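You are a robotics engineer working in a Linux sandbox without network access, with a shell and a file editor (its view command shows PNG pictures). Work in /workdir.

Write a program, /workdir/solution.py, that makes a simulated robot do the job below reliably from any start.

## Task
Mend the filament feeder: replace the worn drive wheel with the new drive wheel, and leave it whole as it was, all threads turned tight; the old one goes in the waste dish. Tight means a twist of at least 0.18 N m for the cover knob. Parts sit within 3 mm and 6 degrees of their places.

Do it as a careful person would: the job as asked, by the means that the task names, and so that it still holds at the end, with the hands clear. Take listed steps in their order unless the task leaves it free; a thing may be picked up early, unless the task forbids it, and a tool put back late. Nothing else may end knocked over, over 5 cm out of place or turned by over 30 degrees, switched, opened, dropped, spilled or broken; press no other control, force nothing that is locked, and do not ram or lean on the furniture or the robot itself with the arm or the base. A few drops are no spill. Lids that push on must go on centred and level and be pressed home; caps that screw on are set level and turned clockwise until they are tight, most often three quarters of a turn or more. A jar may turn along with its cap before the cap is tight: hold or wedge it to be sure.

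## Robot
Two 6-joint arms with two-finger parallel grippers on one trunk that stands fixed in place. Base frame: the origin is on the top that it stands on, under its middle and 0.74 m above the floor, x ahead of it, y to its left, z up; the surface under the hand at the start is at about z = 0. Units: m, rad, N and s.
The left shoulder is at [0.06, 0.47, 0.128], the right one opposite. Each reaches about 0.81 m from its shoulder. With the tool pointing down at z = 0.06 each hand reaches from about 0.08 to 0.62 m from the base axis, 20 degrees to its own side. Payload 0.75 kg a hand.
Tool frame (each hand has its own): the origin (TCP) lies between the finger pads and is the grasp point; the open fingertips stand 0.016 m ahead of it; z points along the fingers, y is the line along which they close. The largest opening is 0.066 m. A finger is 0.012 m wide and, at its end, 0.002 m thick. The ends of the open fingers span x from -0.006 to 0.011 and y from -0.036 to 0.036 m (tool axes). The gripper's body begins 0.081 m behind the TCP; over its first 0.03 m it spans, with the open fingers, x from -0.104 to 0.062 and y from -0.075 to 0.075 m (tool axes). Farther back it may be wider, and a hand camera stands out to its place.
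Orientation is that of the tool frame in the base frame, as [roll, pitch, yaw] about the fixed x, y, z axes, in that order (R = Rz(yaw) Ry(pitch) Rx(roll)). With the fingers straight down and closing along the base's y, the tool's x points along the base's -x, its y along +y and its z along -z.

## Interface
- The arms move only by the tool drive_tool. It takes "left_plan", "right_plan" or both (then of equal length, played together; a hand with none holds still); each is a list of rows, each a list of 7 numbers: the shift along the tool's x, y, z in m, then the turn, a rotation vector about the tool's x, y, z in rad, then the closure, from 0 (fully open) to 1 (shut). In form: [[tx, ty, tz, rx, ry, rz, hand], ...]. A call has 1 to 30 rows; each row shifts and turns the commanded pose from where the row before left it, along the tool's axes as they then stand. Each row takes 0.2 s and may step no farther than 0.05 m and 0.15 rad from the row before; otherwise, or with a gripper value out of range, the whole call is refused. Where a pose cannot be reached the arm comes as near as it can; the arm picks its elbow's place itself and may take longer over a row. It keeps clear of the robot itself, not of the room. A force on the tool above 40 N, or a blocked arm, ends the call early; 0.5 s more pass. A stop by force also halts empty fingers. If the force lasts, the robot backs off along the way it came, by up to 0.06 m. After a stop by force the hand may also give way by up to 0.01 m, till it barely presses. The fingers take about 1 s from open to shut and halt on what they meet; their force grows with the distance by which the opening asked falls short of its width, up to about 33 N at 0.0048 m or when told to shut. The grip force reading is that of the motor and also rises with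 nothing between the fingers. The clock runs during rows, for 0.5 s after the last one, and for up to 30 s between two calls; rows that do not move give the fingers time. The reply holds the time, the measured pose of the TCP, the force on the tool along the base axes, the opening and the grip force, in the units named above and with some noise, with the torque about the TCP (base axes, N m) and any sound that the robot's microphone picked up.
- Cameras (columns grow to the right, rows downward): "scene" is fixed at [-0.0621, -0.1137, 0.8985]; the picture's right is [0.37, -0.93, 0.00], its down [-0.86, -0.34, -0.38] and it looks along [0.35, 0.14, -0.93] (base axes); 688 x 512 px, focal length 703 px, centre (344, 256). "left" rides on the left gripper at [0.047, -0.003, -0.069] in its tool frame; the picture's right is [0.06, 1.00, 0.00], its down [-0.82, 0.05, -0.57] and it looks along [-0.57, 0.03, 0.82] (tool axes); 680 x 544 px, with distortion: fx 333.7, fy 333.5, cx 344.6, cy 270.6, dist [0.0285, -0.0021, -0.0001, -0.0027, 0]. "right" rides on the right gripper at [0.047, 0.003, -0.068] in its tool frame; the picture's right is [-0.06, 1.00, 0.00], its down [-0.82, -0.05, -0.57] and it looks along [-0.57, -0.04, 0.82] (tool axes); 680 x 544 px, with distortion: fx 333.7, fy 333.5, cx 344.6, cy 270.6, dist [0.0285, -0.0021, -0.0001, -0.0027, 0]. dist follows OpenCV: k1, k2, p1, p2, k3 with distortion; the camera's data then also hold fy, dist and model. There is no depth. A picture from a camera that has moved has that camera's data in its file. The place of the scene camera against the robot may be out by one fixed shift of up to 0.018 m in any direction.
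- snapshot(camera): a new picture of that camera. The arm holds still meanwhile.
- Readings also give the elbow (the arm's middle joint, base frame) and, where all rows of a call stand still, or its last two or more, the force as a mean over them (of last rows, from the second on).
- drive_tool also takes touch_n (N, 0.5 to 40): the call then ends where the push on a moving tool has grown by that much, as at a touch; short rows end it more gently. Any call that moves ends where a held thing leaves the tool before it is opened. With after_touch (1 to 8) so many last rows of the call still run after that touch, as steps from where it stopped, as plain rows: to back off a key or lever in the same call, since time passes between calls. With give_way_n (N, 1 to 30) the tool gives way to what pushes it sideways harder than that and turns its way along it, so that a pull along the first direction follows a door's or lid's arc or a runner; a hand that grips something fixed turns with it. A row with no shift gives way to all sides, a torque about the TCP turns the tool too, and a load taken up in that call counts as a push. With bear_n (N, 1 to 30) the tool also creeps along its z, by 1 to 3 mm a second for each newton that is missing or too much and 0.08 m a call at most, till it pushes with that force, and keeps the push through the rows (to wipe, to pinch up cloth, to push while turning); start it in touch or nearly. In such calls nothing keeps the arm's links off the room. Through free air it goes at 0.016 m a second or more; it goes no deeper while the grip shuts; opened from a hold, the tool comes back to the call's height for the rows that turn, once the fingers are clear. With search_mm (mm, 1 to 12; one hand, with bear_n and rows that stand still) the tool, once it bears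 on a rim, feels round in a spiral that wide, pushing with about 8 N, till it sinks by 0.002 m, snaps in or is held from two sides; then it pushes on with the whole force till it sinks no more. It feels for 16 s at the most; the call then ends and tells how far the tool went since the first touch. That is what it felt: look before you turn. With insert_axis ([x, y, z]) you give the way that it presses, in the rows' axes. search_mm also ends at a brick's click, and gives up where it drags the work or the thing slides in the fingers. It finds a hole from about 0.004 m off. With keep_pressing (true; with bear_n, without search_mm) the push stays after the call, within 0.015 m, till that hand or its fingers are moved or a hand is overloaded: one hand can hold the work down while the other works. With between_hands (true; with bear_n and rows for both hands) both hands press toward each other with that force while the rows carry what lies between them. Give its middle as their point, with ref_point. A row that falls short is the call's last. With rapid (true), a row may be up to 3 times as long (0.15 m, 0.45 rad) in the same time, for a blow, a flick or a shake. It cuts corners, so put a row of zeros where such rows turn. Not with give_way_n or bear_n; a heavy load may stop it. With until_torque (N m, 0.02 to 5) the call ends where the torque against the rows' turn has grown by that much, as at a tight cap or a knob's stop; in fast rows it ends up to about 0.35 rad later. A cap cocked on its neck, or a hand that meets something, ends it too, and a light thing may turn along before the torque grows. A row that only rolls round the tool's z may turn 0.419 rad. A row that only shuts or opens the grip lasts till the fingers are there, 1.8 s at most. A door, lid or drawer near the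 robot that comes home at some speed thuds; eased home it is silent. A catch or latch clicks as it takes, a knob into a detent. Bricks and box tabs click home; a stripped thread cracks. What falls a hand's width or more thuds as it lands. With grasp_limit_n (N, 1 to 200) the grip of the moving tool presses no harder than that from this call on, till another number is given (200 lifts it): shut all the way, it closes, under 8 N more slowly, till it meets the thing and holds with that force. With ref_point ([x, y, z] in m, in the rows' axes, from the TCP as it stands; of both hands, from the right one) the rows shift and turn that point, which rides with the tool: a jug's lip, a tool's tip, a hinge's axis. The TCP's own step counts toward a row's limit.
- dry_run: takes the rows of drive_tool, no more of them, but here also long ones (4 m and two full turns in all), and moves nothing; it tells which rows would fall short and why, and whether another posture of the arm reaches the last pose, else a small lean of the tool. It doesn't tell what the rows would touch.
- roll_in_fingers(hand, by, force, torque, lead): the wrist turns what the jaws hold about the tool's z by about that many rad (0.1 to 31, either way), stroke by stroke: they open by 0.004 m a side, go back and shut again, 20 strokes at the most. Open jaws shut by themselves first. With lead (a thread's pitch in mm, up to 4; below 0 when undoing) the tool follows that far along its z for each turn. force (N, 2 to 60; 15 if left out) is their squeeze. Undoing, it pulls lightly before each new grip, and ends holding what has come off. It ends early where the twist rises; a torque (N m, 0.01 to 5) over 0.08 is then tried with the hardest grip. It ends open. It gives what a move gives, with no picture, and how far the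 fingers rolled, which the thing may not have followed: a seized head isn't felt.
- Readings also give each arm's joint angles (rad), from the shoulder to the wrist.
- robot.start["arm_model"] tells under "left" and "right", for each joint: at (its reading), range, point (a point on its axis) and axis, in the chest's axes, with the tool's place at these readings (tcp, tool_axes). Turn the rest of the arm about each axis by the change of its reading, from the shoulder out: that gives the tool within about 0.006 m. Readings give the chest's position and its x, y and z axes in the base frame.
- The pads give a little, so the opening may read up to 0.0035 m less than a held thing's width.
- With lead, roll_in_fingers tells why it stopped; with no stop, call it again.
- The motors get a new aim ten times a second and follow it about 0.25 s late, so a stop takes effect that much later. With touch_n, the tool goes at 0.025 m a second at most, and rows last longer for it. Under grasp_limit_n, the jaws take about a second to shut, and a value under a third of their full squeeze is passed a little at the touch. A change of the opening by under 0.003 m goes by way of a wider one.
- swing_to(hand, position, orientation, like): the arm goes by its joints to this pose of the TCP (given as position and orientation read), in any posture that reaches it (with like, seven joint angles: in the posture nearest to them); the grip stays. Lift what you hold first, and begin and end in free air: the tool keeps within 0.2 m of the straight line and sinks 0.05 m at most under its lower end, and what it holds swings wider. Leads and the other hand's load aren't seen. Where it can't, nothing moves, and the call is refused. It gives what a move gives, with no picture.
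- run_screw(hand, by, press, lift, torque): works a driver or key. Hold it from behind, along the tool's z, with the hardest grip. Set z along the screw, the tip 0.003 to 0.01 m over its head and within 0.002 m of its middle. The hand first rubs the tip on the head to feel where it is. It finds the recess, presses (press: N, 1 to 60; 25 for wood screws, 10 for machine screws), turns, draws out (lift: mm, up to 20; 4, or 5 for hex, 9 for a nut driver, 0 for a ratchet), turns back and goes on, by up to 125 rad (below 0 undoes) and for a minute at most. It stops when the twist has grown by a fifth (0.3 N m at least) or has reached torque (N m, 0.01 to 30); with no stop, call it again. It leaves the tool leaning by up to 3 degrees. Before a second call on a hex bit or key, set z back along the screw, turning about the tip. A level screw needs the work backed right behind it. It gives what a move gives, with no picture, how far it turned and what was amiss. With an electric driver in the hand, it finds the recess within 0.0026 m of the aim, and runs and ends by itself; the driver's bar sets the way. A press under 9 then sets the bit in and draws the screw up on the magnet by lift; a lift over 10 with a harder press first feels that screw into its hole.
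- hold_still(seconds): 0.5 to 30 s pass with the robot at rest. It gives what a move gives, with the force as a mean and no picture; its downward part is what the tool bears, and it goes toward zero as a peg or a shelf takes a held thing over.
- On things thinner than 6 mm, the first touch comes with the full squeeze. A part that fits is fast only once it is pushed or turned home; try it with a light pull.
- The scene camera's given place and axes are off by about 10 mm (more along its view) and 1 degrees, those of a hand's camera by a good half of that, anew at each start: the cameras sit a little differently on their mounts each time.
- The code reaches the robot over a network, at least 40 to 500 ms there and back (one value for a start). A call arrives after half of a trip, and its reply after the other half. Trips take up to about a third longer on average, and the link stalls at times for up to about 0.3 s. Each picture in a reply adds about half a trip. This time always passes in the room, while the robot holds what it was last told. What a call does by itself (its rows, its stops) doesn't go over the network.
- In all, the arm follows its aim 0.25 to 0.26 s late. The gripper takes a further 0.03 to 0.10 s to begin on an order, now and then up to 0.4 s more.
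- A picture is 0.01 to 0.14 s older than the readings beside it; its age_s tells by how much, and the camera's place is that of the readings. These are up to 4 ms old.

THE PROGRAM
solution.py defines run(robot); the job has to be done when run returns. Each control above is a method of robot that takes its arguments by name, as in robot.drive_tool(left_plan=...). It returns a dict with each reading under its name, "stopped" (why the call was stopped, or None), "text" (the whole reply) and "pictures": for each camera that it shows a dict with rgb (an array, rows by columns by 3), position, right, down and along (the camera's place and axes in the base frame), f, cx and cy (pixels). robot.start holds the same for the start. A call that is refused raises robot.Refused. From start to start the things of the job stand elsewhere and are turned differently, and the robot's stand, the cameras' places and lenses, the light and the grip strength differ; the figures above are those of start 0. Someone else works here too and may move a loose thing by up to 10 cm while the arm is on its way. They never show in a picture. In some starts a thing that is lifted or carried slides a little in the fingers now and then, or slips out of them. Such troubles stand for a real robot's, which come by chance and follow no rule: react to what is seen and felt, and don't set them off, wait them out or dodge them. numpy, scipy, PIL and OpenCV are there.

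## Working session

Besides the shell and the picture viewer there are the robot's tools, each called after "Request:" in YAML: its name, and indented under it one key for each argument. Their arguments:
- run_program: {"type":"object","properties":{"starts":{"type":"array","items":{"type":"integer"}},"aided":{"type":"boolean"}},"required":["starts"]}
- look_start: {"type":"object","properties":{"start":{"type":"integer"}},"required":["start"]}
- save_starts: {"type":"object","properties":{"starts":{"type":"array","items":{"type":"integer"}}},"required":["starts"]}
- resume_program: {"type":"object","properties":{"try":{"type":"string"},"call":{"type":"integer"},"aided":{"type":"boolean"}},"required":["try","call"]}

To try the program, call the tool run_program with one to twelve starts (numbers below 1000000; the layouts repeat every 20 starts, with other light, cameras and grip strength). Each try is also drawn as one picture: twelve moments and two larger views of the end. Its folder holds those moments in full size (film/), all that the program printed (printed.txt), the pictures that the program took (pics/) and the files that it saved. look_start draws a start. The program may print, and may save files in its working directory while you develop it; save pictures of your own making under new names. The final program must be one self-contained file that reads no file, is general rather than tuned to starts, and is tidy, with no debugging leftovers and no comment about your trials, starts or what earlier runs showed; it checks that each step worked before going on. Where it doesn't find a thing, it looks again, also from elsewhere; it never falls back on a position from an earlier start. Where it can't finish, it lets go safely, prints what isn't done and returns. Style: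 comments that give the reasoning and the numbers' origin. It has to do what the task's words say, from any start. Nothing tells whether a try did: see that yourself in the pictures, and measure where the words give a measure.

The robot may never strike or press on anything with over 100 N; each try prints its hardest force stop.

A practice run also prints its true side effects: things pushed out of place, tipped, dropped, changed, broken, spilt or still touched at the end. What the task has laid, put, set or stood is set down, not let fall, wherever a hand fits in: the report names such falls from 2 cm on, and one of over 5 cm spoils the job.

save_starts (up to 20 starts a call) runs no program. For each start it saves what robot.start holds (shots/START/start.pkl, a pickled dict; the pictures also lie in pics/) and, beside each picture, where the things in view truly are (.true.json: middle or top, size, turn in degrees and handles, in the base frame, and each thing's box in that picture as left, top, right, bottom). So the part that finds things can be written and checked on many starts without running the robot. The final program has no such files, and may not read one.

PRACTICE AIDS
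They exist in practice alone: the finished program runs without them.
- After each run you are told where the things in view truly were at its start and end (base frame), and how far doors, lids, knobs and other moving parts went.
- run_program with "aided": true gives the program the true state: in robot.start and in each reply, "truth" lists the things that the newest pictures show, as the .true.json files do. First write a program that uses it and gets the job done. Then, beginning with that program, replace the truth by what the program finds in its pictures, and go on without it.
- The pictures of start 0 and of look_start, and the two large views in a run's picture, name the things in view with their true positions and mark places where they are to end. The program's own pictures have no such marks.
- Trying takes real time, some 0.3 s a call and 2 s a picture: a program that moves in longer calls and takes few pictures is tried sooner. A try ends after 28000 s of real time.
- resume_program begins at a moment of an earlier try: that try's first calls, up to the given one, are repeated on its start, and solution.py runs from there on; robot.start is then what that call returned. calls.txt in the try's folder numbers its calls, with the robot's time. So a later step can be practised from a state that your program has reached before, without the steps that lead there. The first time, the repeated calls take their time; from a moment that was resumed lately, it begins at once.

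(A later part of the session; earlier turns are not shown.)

```bash
cd /workdir && ls -la && wc -l src/* && cat src/a_base.py
```

```text
total 164
drwxr-xr-x  8 agent agent  4096 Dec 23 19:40 .
drwxr-xr-x 22 root  root   4096 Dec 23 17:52 ..
-rw-r--r--  1 agent agent   893 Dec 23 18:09 an1.py
-rw-r--r--  1 agent agent  1029 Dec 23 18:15 an2.py
-rw-r--r--  1 agent agent  2277 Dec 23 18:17 an3.py
-rw-r--r--  1 agent agent  1600 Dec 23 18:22 an4.py
-rw-r--r--  1 agent agent  1173 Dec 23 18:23 an5.py
-rw-r--r--  1 agent agent   629 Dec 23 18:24 an6.py
-rw-r--r--  1 agent agent  2738 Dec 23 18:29 an7.py
-rw-r--r--  1 agent agent  2789 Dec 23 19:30 cal.py
-rw-r--r--  1 agent agent  3421 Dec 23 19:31 cal2.py
-rw-r--r--  1 agent agent  4463 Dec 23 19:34 cal3.py
-rw-r--r--  1 agent agent  1462 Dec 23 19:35 cal4.py
-rw-r--r--  1 agent agent  1167 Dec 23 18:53 dv.py
-rw-r--r--  1 agent agent  3177 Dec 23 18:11 fing.py
-rw-r--r--  1 agent agent   905 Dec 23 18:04 kin.py
-rw-r--r--  1 agent agent   820 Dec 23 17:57 lib0.py
-rw-r--r--  1 agent agent  2261 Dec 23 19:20 mock.py
drwxr-xr-x  2 agent agent  4096 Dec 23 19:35 my
drwxr-xr-x  2 agent agent  4096 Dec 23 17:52 pics
-rw-r--r--  1 agent agent   979 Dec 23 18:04 plot.py
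drwxr-xr-x 17 agent agent  4096 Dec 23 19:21 runs
drwxr-xr-x 22 agent agent  4096 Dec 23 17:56 shots
-rw-r--r--  1 agent agent 23090 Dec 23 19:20 solution.py
drwxr-xr-x  2 agent agent  4096 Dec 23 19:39 src
drwxr-xr-x  3 agent agent  4096 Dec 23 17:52 start0
-rw-r--r--  1 agent agent   510 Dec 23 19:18 t1.py
-rw-r--r--  1 agent agent   905 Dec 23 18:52 t2.py
-rw-r--r--  1 agent agent  3568 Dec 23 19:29 t3.py
-rw-r--r--  1 agent agent  1884 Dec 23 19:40 t4.py
-rw-r--r--  1 agent agent   288 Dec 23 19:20 tm.py
-rw-r--r--  1 agent agent  2202 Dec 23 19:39 tv.py
-rw-r--r--  1 agent agent  5134 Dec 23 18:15 vis.py
  286 src/a_base.py
  225 src/b_arm.py
   44 src/c_things.py
   65 src/c_try.py
   45 src/z_dev.py
  665 total
import cv2
import numpy as np
from scipy.spatial import ConvexHull
from scipy.spatial.transform import Rotation

inv, norm = np.linalg.inv, np.linalg.norm


class Trouble(Exception):
    """A step could not be done."""


# ------------------------------------------------------------------ frames

def frame(rotation=None, position=(0, 0, 0)):
    T = np.eye(4)
    T[:3, 3] = position
    if rotation is not None:
        T[:3, :3] = rotation
    return T


def shift(x=0.0, y=0.0, z=0.0):
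    return frame(None, (x, y, z))


def turn(rotvec):
    return Rotation.from_rotvec(rotvec).as_matrix()


def rotvec(R):
    return Rotation.from_matrix(R).as_rotvec()


def yaw_turn(angle):
    return turn([0, 0, angle])


def twist(x):
    return frame(turn(x[3:]), x[:3])


def apply(T, points):
    return np.asarray(points, float) @ T[:3, :3].T + T[:3, 3]


def wrap(angle):
    return (angle + np.pi) % (2 * np.pi) - np.pi


def standing(position, yaw=0.0):
    return frame(yaw_turn(yaw), position)


def yaw_of(T):
    return np.arctan2(T[1, 0], T[0, 0])


def hanging(position, heading):
    """Tool pose with the fingers straight down and the camera looking toward `heading`."""
    return frame(yaw_turn(heading) @ np.diag([-1.0, 1.0, -1.0]), position)


def heading_of(T):
    return np.arctan2(-T[1, 0], -T[0, 0])


# ------------------------------------------------------------------ shapes

def line(a, b, step=0.0012):
    """Points along a straight edge, with their tangents."""
    a, b = np.array(a, float), np.array(b, float)
    n = max(1, round(norm(b - a) / step))
    return a + ((np.arange(n) + 0.5) / n)[:, None] * (b - a), np.tile((b - a) / norm(b - a), (n, 1))


def join(edges):
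    return np.vstack([e[0] for e in edges]), np.vstack([e[1] for e in edges])


class Mark:
    """A closed line on a surface, given by its corners in millimetres."""

    def __init__(self, corners):
        self.corners = np.asarray(corners) / 1000
        self.points, self.tangents = join([line(a, b) for a, b in zip(self.corners, np.roll(self.corners, 1, 0))])

    def edges(self, eye):
        return self.points, self.tangents

    def hides(self, points, eye):
        return np.zeros(len(points), bool)


class Solid:
    """A convex body, given by its corners in millimetres. One that isn't `drawn` only hides things."""

    def __init__(self, *corners, drawn=True):
        self.corners, self.drawn = np.vstack(corners) / 1000, drawn
        hull = ConvexHull(self.corners)
        self.planes = np.unique(hull.equations.round(7), axis=0)
        edges, faces = [], []
        for i, (triangle, neighbours) in enumerate(zip(hull.simplices, hull.neighbors)):
            for k, j in enumerate(neighbours):
                if i < j and hull.equations[i, :3] @ hull.equations[j, :3] < 0.9999:
                    edges.append(line(*self.corners[np.delete(triangle, k)]))
                    faces += [hull.equations[[i, j], :3]] * len(edges[-1][0])
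        self.points, self.tangents = join(edges)
        self.faces = np.array(faces)
        self.sharp = (self.faces[:, 0] * self.faces[:, 1]).sum(1) < 0.6

    def edges(self, eye):
        """Its outline, and the sharp edges that face the eye."""
        facing = np.einsum("nkj,nj->nk", self.faces, eye - self.points) > 0
        drawn = self.drawn & ((facing[:, 0] != facing[:, 1]) | (facing[:, 0] & self.sharp))
        return self.points[drawn], self.tangents[drawn]

    def hides(self, points, eye):
        """Which points have this body, less a skin of 0.1 mm, between them and the eye."""
        out = points @ self.planes[:, :3].T + self.planes[:, 3] + 0.0001
        gain = self.planes[:, :3] @ eye + self.planes[:, 3] + 0.0001 - out
        cross = -out / np.where(gain == 0, 1e-12, gain)
        return np.where(gain < 0, cross, 0).max(1).clip(0) < np.where(gain >= 0, cross, 1).min(1)


def seen_edges(shape, T):
    """The edge points of a shape (solids and marks) that a camera sees, T being its pose there."""
    eye = inv(T)[:3, 3]
    points, tangents = join([piece.edges(eye) for piece in shape])
    seen = ~np.any([piece.hides(points, eye) for piece in shape], axis=0)
    return points[seen], tangents[seen]


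def corners_of(shape):
    return np.vstack([piece.corners for piece in shape])


def ring(x, y, z, radius, n=None):
    """The corners of a level polygon; with n left out, enough of them to pass for a circle."""
    n = n or int(10 + 2.5 * radius)
    a = np.arange(n) / n * 2 * np.pi
    return np.c_[x + radius * np.cos(a), y + radius * np.sin(a), np.full(n, z)]


def block(xs, ys, zs):
    return Solid([(x, y, z) for x in xs for y in ys for z in zs])


def cylinder(x, y, zs, radius, **options):
    return Solid(*[ring(x, y, z, radius) for z in zs], **options)


# ------------------------------------------------------------------ pictures

class View:
    """One picture with its lens model; `pose` is the camera's pose as reported."""

    def __init__(self, picture):
        self.img = cv2.GaussianBlur(picture["rgb"].astype(np.float32), (0, 0), 0.8)
        self.focal = np.array([picture["f"], picture.get("fy", picture["f"])], float)
        self.centre = np.array([picture["cx"], picture["cy"]], float)
        self.dist = np.array(picture.get("dist", np.zeros(5)), float)
        axes = np.array([picture["right"], picture["down"], picture["along"]], float).T
        self.pose = frame(Rotation.from_matrix(axes).as_matrix(), picture["position"])
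        self.clear = np.zeros(self.img.shape[:2], np.uint8)     # 1 where nothing is in the way
        self.clear[4:-4, 4:-4] = 1

    def pixel(self, P):
        """Pixels of points given in the camera's frame."""
        depth = np.maximum(P[..., 2], 0.005)
        x, y = P[..., 0] / depth, P[..., 1] / depth
        k1, k2, p1, p2, k3 = self.dist
        r = np.minimum(x * x + y * y, 4)
        g = 1 + r * (k1 + r * (k2 + r * k3))
        bent = [x * g + 2 * p1 * x * y + p2 * (r + 2 * x * x),
                y * g + p1 * (r + 2 * y * y) + 2 * p2 * x * y]
        return np.stack(bent, -1) * self.focal + self.centre

    def on_level(self, pixels, camera, z):
        """Where these pixels' rays meet the height z, for a camera at the pose `camera`."""
        K = np.array([[self.focal[0], 0, self.centre[0]], [0, self.focal[1], self.centre[1]], [0, 0, 1]])
        flat = cv2.undistortPoints(np.asarray(pixels, float).reshape(-1, 1, 2), K, self.dist).reshape(-1, 2)
        rays = np.c_[flat, np.ones(len(flat))] @ camera[:3, :3].T
        return camera[:3, 3] + rays * ((z - camera[2, 3]) / rays[:, 2])[:, None]

    def silhouette(self, P):
        """Mask of the convex hull of points given in the camera's frame."""
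        hull = cv2.convexHull(self.pixel(P).round().astype(np.int32))
        return cv2.fillConvexPoly(np.zeros_like(self.clear), hull, 1)

    def block_out(self, P):
        self.clear[cv2.dilate(self.silhouette(P), np.ones((9, 9))) > 0] = 0

    def index(self, pixels):
        columns, rows = np.moveaxis(pixels.round().astype(int), -1, 0)
        return rows.clip(0, self.clear.shape[0] - 1), columns.clip(0, self.clear.shape[1] - 1)


def sample(img, pixels):
    return cv2.remap(img, pixels[..., 0].astype(np.float32), pixels[..., 1].astype(np.float32),
                     cv2.INTER_CUBIC, borderMode=cv2.BORDER_REPLICATE)


def edge_pixels(view, T, points, tangents):
    """Pixels of edge points, with the edge's direction and normal in the picture."""
    P = apply(T, points)
    at = view.pixel(P)
    along = view.pixel(P + 1e-4 * tangents @ T[:3, :3].T) - at
    along /= norm(along, axis=1)[:, None] + 1e-12
    return at, along, np.c_[along[:, 1], -along[:, 0]]


def seek_edges(view, T, points, tangents, reach):
    """For each model point, the strongest step in colour within `reach` pixels across the edge."""
    at, along, across = edge_pixels(view, T, points, tangents)
    steps = np.arange(-reach - 1, reach + 1.01, 0.5)
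    probes = at[:, None] + steps[None, :, None] * across[:, None]
    profile = sum(sample(view.img, probes + k * along[:, None]) for k in (-1.5, 0, 1.5)) / 3
    slope = norm(profile[:, 2:] - profile[:, :-2], axis=2) * view.clear[view.index(probes[:, 1:-1])]
    before, here, after, steps = slope[:, :-2], slope[:, 1:-1], slope[:, 2:], steps[2:-2]
    peaks = here * ((here >= before) & (here > after) & (before * after > 0))
    best = np.arange(len(at)), (peaks * np.exp(-0.5 * (steps / reach) ** 2)).argmax(1)
    vertex = 0.5 * (before[best] - after[best]) / (before[best] - 2 * here[best] + after[best] - 1e-9)
    offset = steps[best[1]] + 0.5 * np.clip(vertex, -1, 1)
    return at + offset[:, None] * across, across, peaks[best]


def fit_edges(view, T, model, reaches, spread):
    """Refine T, a thing's pose in the camera's frame, till its edges lie on the picture's.

    model(T) gives the edges in sight; `spread` holds the three shifts and three turns by which
    the first guess may be off. Returns the pose and the share of the edges found within a pixel.
    """
    guess, x, prior = T, np.zeros(6), 1 / np.array(spread) ** 2
    for reach in reaches:
        points, tangents = model(T)
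        clear = view.clear[view.index(view.pixel(apply(T, points)))] > 0
        if clear.sum() < 30:
            return T, 0.0
        points = points[clear]
        found, across, strength = seek_edges(view, T, points, tangents[clear], reach)
        seen = strength > 5     # grey levels a pixel; the grain stays below this

        def misfit(x):
            return ((view.pixel(apply(guess @ twist(x), points)) - found) * across).sum(1)

        for k in range(4):
            r = misfit(x)
            J = np.array([(misfit(x + 1e-6 * e) - r) / 1e-6 for e in np.eye(6)]).T
            weight = seen / (1 + (r / max(0.6, reach / (2 + k))) ** 2) ** 2
            x = x - np.linalg.solve(J.T @ (J * weight[:, None]) + np.diag(prior),
                                    J.T @ (weight * r) + prior * x)
        T = guess @ twist(x)
    return T, np.mean(seen & (np.abs(misfit(x)) < 1))


def match(view, T, shape, span, turns, spread):
    """Fit a shape that may lie up to `span` aside of the pose T, and be turned by any of `turns`.

    A grid of poses is scored by the picture's slopes across the shape's edges, and the best few
    are refined. Returns what fit_edges does.
    """
    blur = 2.0
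    smooth = cv2.GaussianBlur(view.img, (0, 0), blur)
    gx, gy = (cv2.Sobel(smooth, -1, *d, scale=1 / 8) for d in ((1, 0), (0, 1)))
    slopes = np.array([norm(np.cos(a) * gx + np.sin(a) * gy, axis=2) for a in np.arange(6) * np.pi / 6])
    slopes = np.where(view.clear, slopes / (slopes + 4), 0.3)
    # Grid steps of two blur widths in the picture leave no edge farther than one from a grid pose.
    step = 2 * blur * apply(T, corners_of(shape))[:, 2].mean() / view.focal[0]
    side = np.arange(-round(span / step), round(span / step) + 1) * step
    offsets = np.stack(np.meshgrid(side, side, [0.0]), -1).reshape(-1, 3)
    guesses = []
    for angle in turns:
        turned = T @ standing((0, 0, 0), angle)
        points, tangents = seen_edges(shape, turned)
        every = len(points) // 300 + 1
        points, tangents = points[::every], tangents[::every]
        across = edge_pixels(view, turned, points, tangents)[2]
        way = np.round(np.arctan2(across[:, 1], across[:, 0]) / np.pi * 6).astype(int) % 6
        score = slopes[(way, *view.index(view.pixel(apply(turned, points + offsets[:, None]))))].mean(1)
        guesses += [(score[k], turned @ shift(*offsets[k])) for k in np.argsort(score)[-2:]]
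    guesses.sort(key=lambda guess: -guess[0])
    fits = [fit_edges(view, guess, lambda T: seen_edges(shape, T), reaches, spread)
            for (_, guess), reaches in zip(guesses[:1] + guesses, ((14, 10, 7, 4, 2), (6, 4, 2), (6, 4, 2)))]
    best = max(fits, key=lambda fit: fit[1])[0]
    return fit_edges(view, best, lambda T: seen_edges(shape, T), (3, 2, 2), spread)
```

```bash
cd /workdir && cat src/b_arm.py src/c_things.py src/z_dev.py
```

```text
# ------------------------------------------------------------------ the hands

OPENING = 0.066             # widest opening
TIP = 0.016                 # the fingertips stand this far ahead of the TCP
PAD = 0.005                 # the middle of the pads lies this far toward the camera from the roll axis
JOINTS = [0, 1, 3, 4, 5, 6]  # the third of the seven joint readings is a dummy
# By how much (rad) each joint trails its command through friction; measured with small steps.
DEAD_BAND = np.array([0.0025, 0.019, 0.006, 0.002, 0.003, 0.0025])
# Steps (rad) below which a joint is left alone: it would not make them cleanly.
LEAST_STEP = np.array([0.0005, 0.003, 0.001, 0.001, 0.001, 0.003])


def finger_edges():
    """Outline of the open fingers' ends in the tool's frame, measured in hand pictures."""
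    edges = []
    for side in (-1, 1):
        near, far = np.array([0.01035, side * 0.033, TIP]), np.array([0.0002, side * 0.033, TIP])
        back = near + [0, side * 0.00125, 0]
        outer, inner = np.array([0.244, side * 0.2885, -1]), np.array([-0.177, 0, -1])
        for a, b, step in ((back + 0.013 * outer, back + 0.002 * outer, 0.0007),
                           (0.85 * near + 0.15 * far, 0.15 * near + 0.85 * far, 0.0006),
                           (far + 0.003 * inner, far + 0.022 * inner, 0.0012)):
            edges.append(line(a, b, step) if side < 0 else line(b, a, step))
    return join(edges)


def finger_corners(width, side):
    """The corners of a wedge that holds one finger, in the tool's frame."""
    return np.array([(x, side * (width / 2 + y), TIP - back)
                     for back, xs, thick in ((0, (0, 0.0105), 0.0015), (0.07, (-0.013, 0.029), 0.024))
                     for x in xs for y in (0, thick)])


class Arm:
    """One arm. Its poses are true ones: the readings, corrected by what the camera has shown."""

    def __init__(self, robot, side):
        self.robot, self.side = robot, side
        model = robot.start["arm_model"][side]
        chest = np.array(robot.start["chest position"])
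        self.home = np.array(model["at"])[JOINTS]
        self.pivots = np.array(model["point"])[JOINTS] + chest
        self.axes = np.array(model["axis"])[JOINTS]
        self.axes /= norm(self.axes, axis=1)[:, None]
        self.home_tool = frame(Rotation.from_matrix(np.array(model["tool_axes"]).T).as_matrix(),
                               model["tcp"] + chest)
        self.shoulder = self.pivots[1]
        self.sense = np.sign(self.axes[0, 2])   # the two arms count their upright joints opposite ways
        self.slack = np.zeros(6)      # command minus reading, joint by joint
        self.error = np.zeros(6)      # true minus read pose, in axes that swing with the arm
        self.closure = 0.0
        self.note(robot.start)
        self.stated_mount = inv(self.reading) @ View(robot.start["pictures"][side]).pose
        self.mount = self.stated_mount

    # ---- kinematics

    def forward(self, q):
        """Tool pose and Jacobian at these joint angles."""
        T, axes, pivots = np.eye(4), [], []
        for axis, pivot, angle in zip(self.axes, self.pivots, q - self.home):
            axes.append(T[:3, :3] @ axis)
            pivots.append(apply(T, pivot))
            R = turn(axis * angle)
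            T = T @ frame(R, pivot - R @ pivot)
        T = T @ self.home_tool
        return T, np.c_[np.cross(axes, T[:3, 3] - np.array(pivots)), axes].T

    @staticmethod
    def gap(T, goal):
        return np.r_[goal[:3, 3] - T[:3, 3], rotvec(goal[:3, :3] @ T[:3, :3].T)]

    def inverse(self, goal, q):
        for _ in range(30):
            T, J = self.forward(q)
            gap = self.gap(T, goal)
            if norm(gap) < 1e-6:
                return q
            step = np.linalg.solve(J.T @ J + 1e-6 * np.eye(6), J.T @ gap)
            q = q + step * min(1, 0.3 / norm(step))
        raise Trouble(f"a place is beyond the {self.side} arm's reach")

    def bearing(self, point):
        return np.arctan2(point[1] - self.shoulder[1], point[0] - self.shoulder[0])

    def wrist_at(self, T):
        """About where the wrist's roll joint stands at this pose."""
        return wrap(self.bearing(T[:3, 3]) - heading_of(T))

    def span(self, point):
        return norm(np.asarray(point)[:2] - self.shoulder[:2])

    def corrected(self, T, sign):
        swing = yaw_turn(self.bearing(T[:3, 3]))
        return frame(turn(sign * swing @ self.error[3:]) @ T[:3, :3], T[:3, 3] + sign * swing @ self.error[:3])

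    @property
    def pose(self):
        return self.corrected(self.reading, 1)

    def level_by(self, T):
        """Learn the readings' error in height and lean from a thing that stands on the table.

        T is the pose of the thing's foot in the camera's frame. Returns its pose in the base frame.
        """
        up = (self.reading @ self.mount @ T)[:3, 2]
        self.error[3:] = np.cross(up, [0, 0, 1]) @ yaw_turn(self.bearing(self.reading[:3, 3]))
        self.error[2] -= (self.camera @ T)[2, 3]
        return self.camera @ T

    # ---- talking to the robot

    def note(self, reply):
        self.reply = reply
        R = Rotation.from_euler("xyz", reply[self.side + "_orientation"]).as_matrix()
        self.reading = frame(R, reply[self.side + "_position"])
        self.q = self.inverse(self.reading, np.array(reply[self.side + "_joint angles"])[JOINTS])
        self.width = reply[self.side + "_gripper_width"]

    def send(self, commands, rest=1, **options):
        """Command these joint angles in turn; rows are steps from the last commanded pose."""
        before, rows = self.q, []
        last = self.forward(self.q + self.slack)[0]
        for command in commands:
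            T = self.forward(command)[0]
            step = inv(last) @ T
            x = np.r_[step[:3, 3], rotvec(step[:3, :3])]
            n = int(max(norm(x[:3]) / 0.045, norm(x[3:]) / 0.14)) + 1
            rows += [[*map(float, x / n), self.closure]] * n
            last = T
        rows += [[0.0] * 6 + [self.closure]] * rest
        for first in range(0, len(rows), 30):
            self.note(self.robot.drive_tool(**{self.side + "_plan": rows[first:first + 30]}, **options))
            if self.reply["stopped"]:
                print(f"{self.side} arm stopped: {self.reply['stopped']}")
                self.slack = np.zeros(6)
                return False
        self.slack = commands[-1] - self.q
        self.moved = self.q - before
        return True

    def move(self, goal, step=0.025, **options):
        """Go straight to a true pose, each joint being led by its dead band."""
        start, goal = self.reading, self.corrected(goal, -1)
        # The wrist cannot roll past half a turn, so it may have to go the long way round.
        yaw = self.bearing(goal[:3, 3]) - self.wrist_at(goal) - self.sense * (self.q[0] - self.q[5])
        way, lean = goal[:3, 3] - start[:3, 3], rotvec(yaw_turn(-yaw) @ goal[:3, :3] @ start[:3, :3].T)
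        n = int(max(norm(way) / step, (abs(yaw) + norm(lean)) / 0.12)) + 1
        q, commands = self.q, []
        for share in np.arange(1, n + 1) / n:
            T = frame(yaw_turn(share * yaw) @ turn(share * lean) @ start[:3, :3], start[:3, 3] + share * way)
            change = self.inverse(T, q) - q if n > 1 else self.clean_step(self.inverse(T, q) - q)
            lead = np.sign(change) * (np.abs(change) * n > LEAST_STEP)
            q = q + change
            commands.append(q + lead * DEAD_BAND)
        done = self.send(commands, **options)
        sliding = (lead != 0) & (lead * self.moved > 2 * LEAST_STEP)
        self.slack = np.where(sliding, lead * DEAD_BAND, np.clip(self.slack, -DEAD_BAND, DEAD_BAND))
        return done

    def clean_step(self, change):
        """Let the other joints make up for steps too small to take, favouring the sideways place."""
        weighted = self.forward(self.q)[1] / np.array([0.3, 0.3, 1, 6, 6, 6])[:, None]
        wanted, free = weighted @ change, np.ones(6, bool)
        while np.any(small := free & (np.abs(change) < LEAST_STEP)):
            free &= ~small
            change = np.zeros(6)
            if free.any():
                change[free] = np.linalg.lstsq(weighted[:, free], wanted, rcond=None)[0]
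        return change

    def settle(self, goal, within=0.0005, tries=8):
        """Move, and correct by the readings till the tool stands within `within` of the goal."""
        for _ in range(tries):
            gap = self.gap(self.pose, goal)
            if norm(gap[:2]) < within and abs(gap[2]) < 2 * within and norm(gap[3:]) < 18 * within:
                return True
            self.move(goal)
        return False

    def grip(self, opening, force=200):
        """Set the fingers to this opening; 0 shuts them on whatever they meet."""
        self.closure = float(np.clip(1 - opening / OPENING, 0, 1))
        before, command = self.q, self.q + self.slack
        self.note(self.robot.drive_tool(**{self.side + "_plan": [[0.0] * 6 + [self.closure]] * 3},
                                        grasp_limit_n=force))
        self.slack = command - self.q
        return self.width

    def roll(self, angle, pace=0.4, **options):
        """Turn the wrist alone; a positive angle is clockwise seen from above."""
        n = int(abs(angle) / pace) + 1
        command = self.q + self.slack
        rows = [[0.0] * 5 + [float(angle / n), self.closure]] * n + [[0.0] * 6 + [self.closure]]
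        self.note(self.robot.drive_tool(**{self.side + "_plan": rows}, **options))
        self.slack = command - self.q
        self.slack[5] = 0
        return not self.reply["stopped"]

    def look(self):
        return View(self.robot.snapshot(camera=self.side)["pictures"][self.side])

    @property
    def camera(self):
        return self.pose @ self.mount

    def find_mount(self, view):
        """The camera sits some millimetres off its stated place: measure it on the open fingers."""
        points, tangents = finger_edges()
        shade = np.log(view.img.mean(2) + 8)
        T = inv(self.stated_mount)
        across = edge_pixels(view, T, points, tangents)[2]
        side, depth = np.arange(-0.018, 0.0181, 0.001), np.arange(-0.022, 0.0221, 0.002)
        offsets = np.stack(np.meshgrid(side, side, depth), -1).reshape(-1, 3)
        best = []
        for chunk in np.array_split(offsets, 4):
            at = view.pixel(apply(T, points)[None] + chunk[:, None])
            best.append(np.clip(sample(shade, at + 4 * across) - sample(shade, at - 4 * across), -0.6, 0.6).mean(1))
        T = frame(None, offsets[np.concatenate(best).argmax()]) @ T
        T, share = fit_edges(view, T, lambda T: (points, tangents), (6, 4, 2), [0.02] * 3 + [0.002] * 3)
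        if share > 0.85:
            self.mount = inv(T)
        return share > 0.85


# ------------------------------------------------------------------ the things

# All sizes are in millimetres and were measured in hand-camera pictures. A thing's frame lies at
# its foot; the feeder's lies under the shaft, with x along the filament's way.
PIN, STUD = (33.5, 10.5), (0, -20.4)


def peg(x, y, zs, radius, tip):
    """A pin whose last two millimetres taper to the radius `tip`."""
    top = ring(x, y, zs[1], tip, 14)
    return [Solid(ring(x, y, zs[0], radius), ring(x, y, zs[1] - 2, radius), top), Mark(top)]


def feeder_shape():
    shape = [Mark([(-53.8, -44.1, 12.9), (53.8, -44.1, 12.9), (53.8, 44.1, 12.9), (-53.8, 44.1, 12.9)]),
             Solid(*[ring(x, y, z, 4, 16) for x in (-36, 36) for y in (-22.8, 24.6) for z in (51.7, 59.6)]),
             cylinder(0, 18.8, (62.7, 70.35), 7.2), Mark(ring(0, 18.8, 70.35, 3.05)),   # the idler
             cylinder(*STUD, (59.6, 78), 4.7), *peg(*STUD, (78, 99.5), 2.87, 2.05),
             *peg(0, 0, (59.6, 77), 2.45, 1.6)]                                         # the shaft
    for end in (-1, 1):     # guide block, pin, brass fitting, blue collar and the plate's screw
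        shape += [block((end * 28.4, end * 38.9), (1.2, 19.6), (59.6, 78)),
                  *peg(end * PIN[0], PIN[1], (78, 88.2), 2.5, 1.5),
                  Solid(*[ring(66.8, 10.4, end * x, 4.47, 6)[:, ::-1] for x in (38.9, 48.6)]),
                  Solid(*[ring(66.8, 10.4, end * x, 3.65)[:, ::-1] for x in (48.6, 51)]),
                  Mark(ring(end * 42, 0, 12.9, 4.15))]
    return shape


def wheel_shape(z=0.0):
    return [cylinder(0, 0, (z, z + 14.8), 9.0), Mark(ring(0, 0, z + 14.8, 2.7))]


def cover_shape(z=0.0):
    holes = ((0, 0, 6.5), (*PIN, 3.1), (-PIN[0], PIN[1], 3.1), (*STUD, 3.4))
    return [block((-40, 40), (-26.9, 25.1), (z, z + 8))] + [Mark(ring(x, y, z + 8, r)) for x, y, r in holes]


def knob_shape():
    angles = np.radians(36 * np.arange(10)[:, None] + [-11.2, -7.7, 7.7, 11.2]).ravel()
    lobes = np.tile([12.0, 13.53, 13.53, 12.0], 10)[:, None] * np.c_[np.cos(angles), np.sin(angles)]
    foot, skirt, top = (np.c_[lobes, np.full(40, z)] for z in (0, 0.3, 13.3))
    return [Mark(foot), Mark(top), Solid(skirt, top, drawn=False), Mark(ring(0, 0, 13.3, 3.3))]


import pickle as _pk, os as _os, time as _time
_run=run
def _pack(out):
    o=dict(out)
    if o.get('pictures'): o['pictures']={k:dict(p,rgb=cv2.imencode('.png',p['rgb'])[1]) for k,p in o['pictures'].items()}
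    return o
def _unpack(out):
    o=dict(out)
    if o.get('pictures'): o['pictures']={k:dict(p,rgb=cv2.imdecode(p['rgb'],1)) for k,p in o['pictures'].items()}
    return o
class _Spy:
    def __init__(s,r):
        s.r=r;s.Refused=r.Refused;s.n=0;s.old={}
        s.start=r.start
        if REPLAY:
            old=_pk.load(open('/workdir/runs/%s/log.pkl'%REPLAY[0],'rb'))
            s.old={e[1]:e for e in old if e[0]=='call' and e[1]<=REPLAY[1]}
            s.start=_unpack([e for e in old if e[0]=='start'][0][1])
        _LOG.append(('start',_pack(s.start)))
    def __getattr__(s,k):
        def f(**kw):
            s.n+=1;_N[0]=s.n
            if s.n in s.old:
                e=s.old[s.n];assert e[2]==k,('replay differs',s.n,e[2],k);_LOG.append(e);out=_unpack(e[4])
            else:
                out=getattr(s.r,k)(**kw);_LOG.append(('call',s.n,k,kw,_pack(out)))
            for ln in out.get('text','').split('\n'):
                if ln and not ln.startswith(('left_','right_','time_s','chest','left joints','right joints')) and k!='snapshot': print('   >',ln[:200])
            return out
        return f
_LOG=[];_N=[0]
_look=Arm.look
def _l(self):
    v=_look(self)
    _LOG.append(('look',_N[0],self.side,dict(pose=self.pose,mount=self.mount,reading=self.reading,width=self.width)))
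    return v
Arm.look=_l
_print=print
def print(*a,**k): _print('[%d]'%_N[0],*a,**k)
def run(robot):
    np.set_printoptions(precision=4, suppress=True, linewidth=160)
    try: _run(_Spy(robot))
    finally: _pk.dump(_LOG,open('log.pkl','wb'))
```

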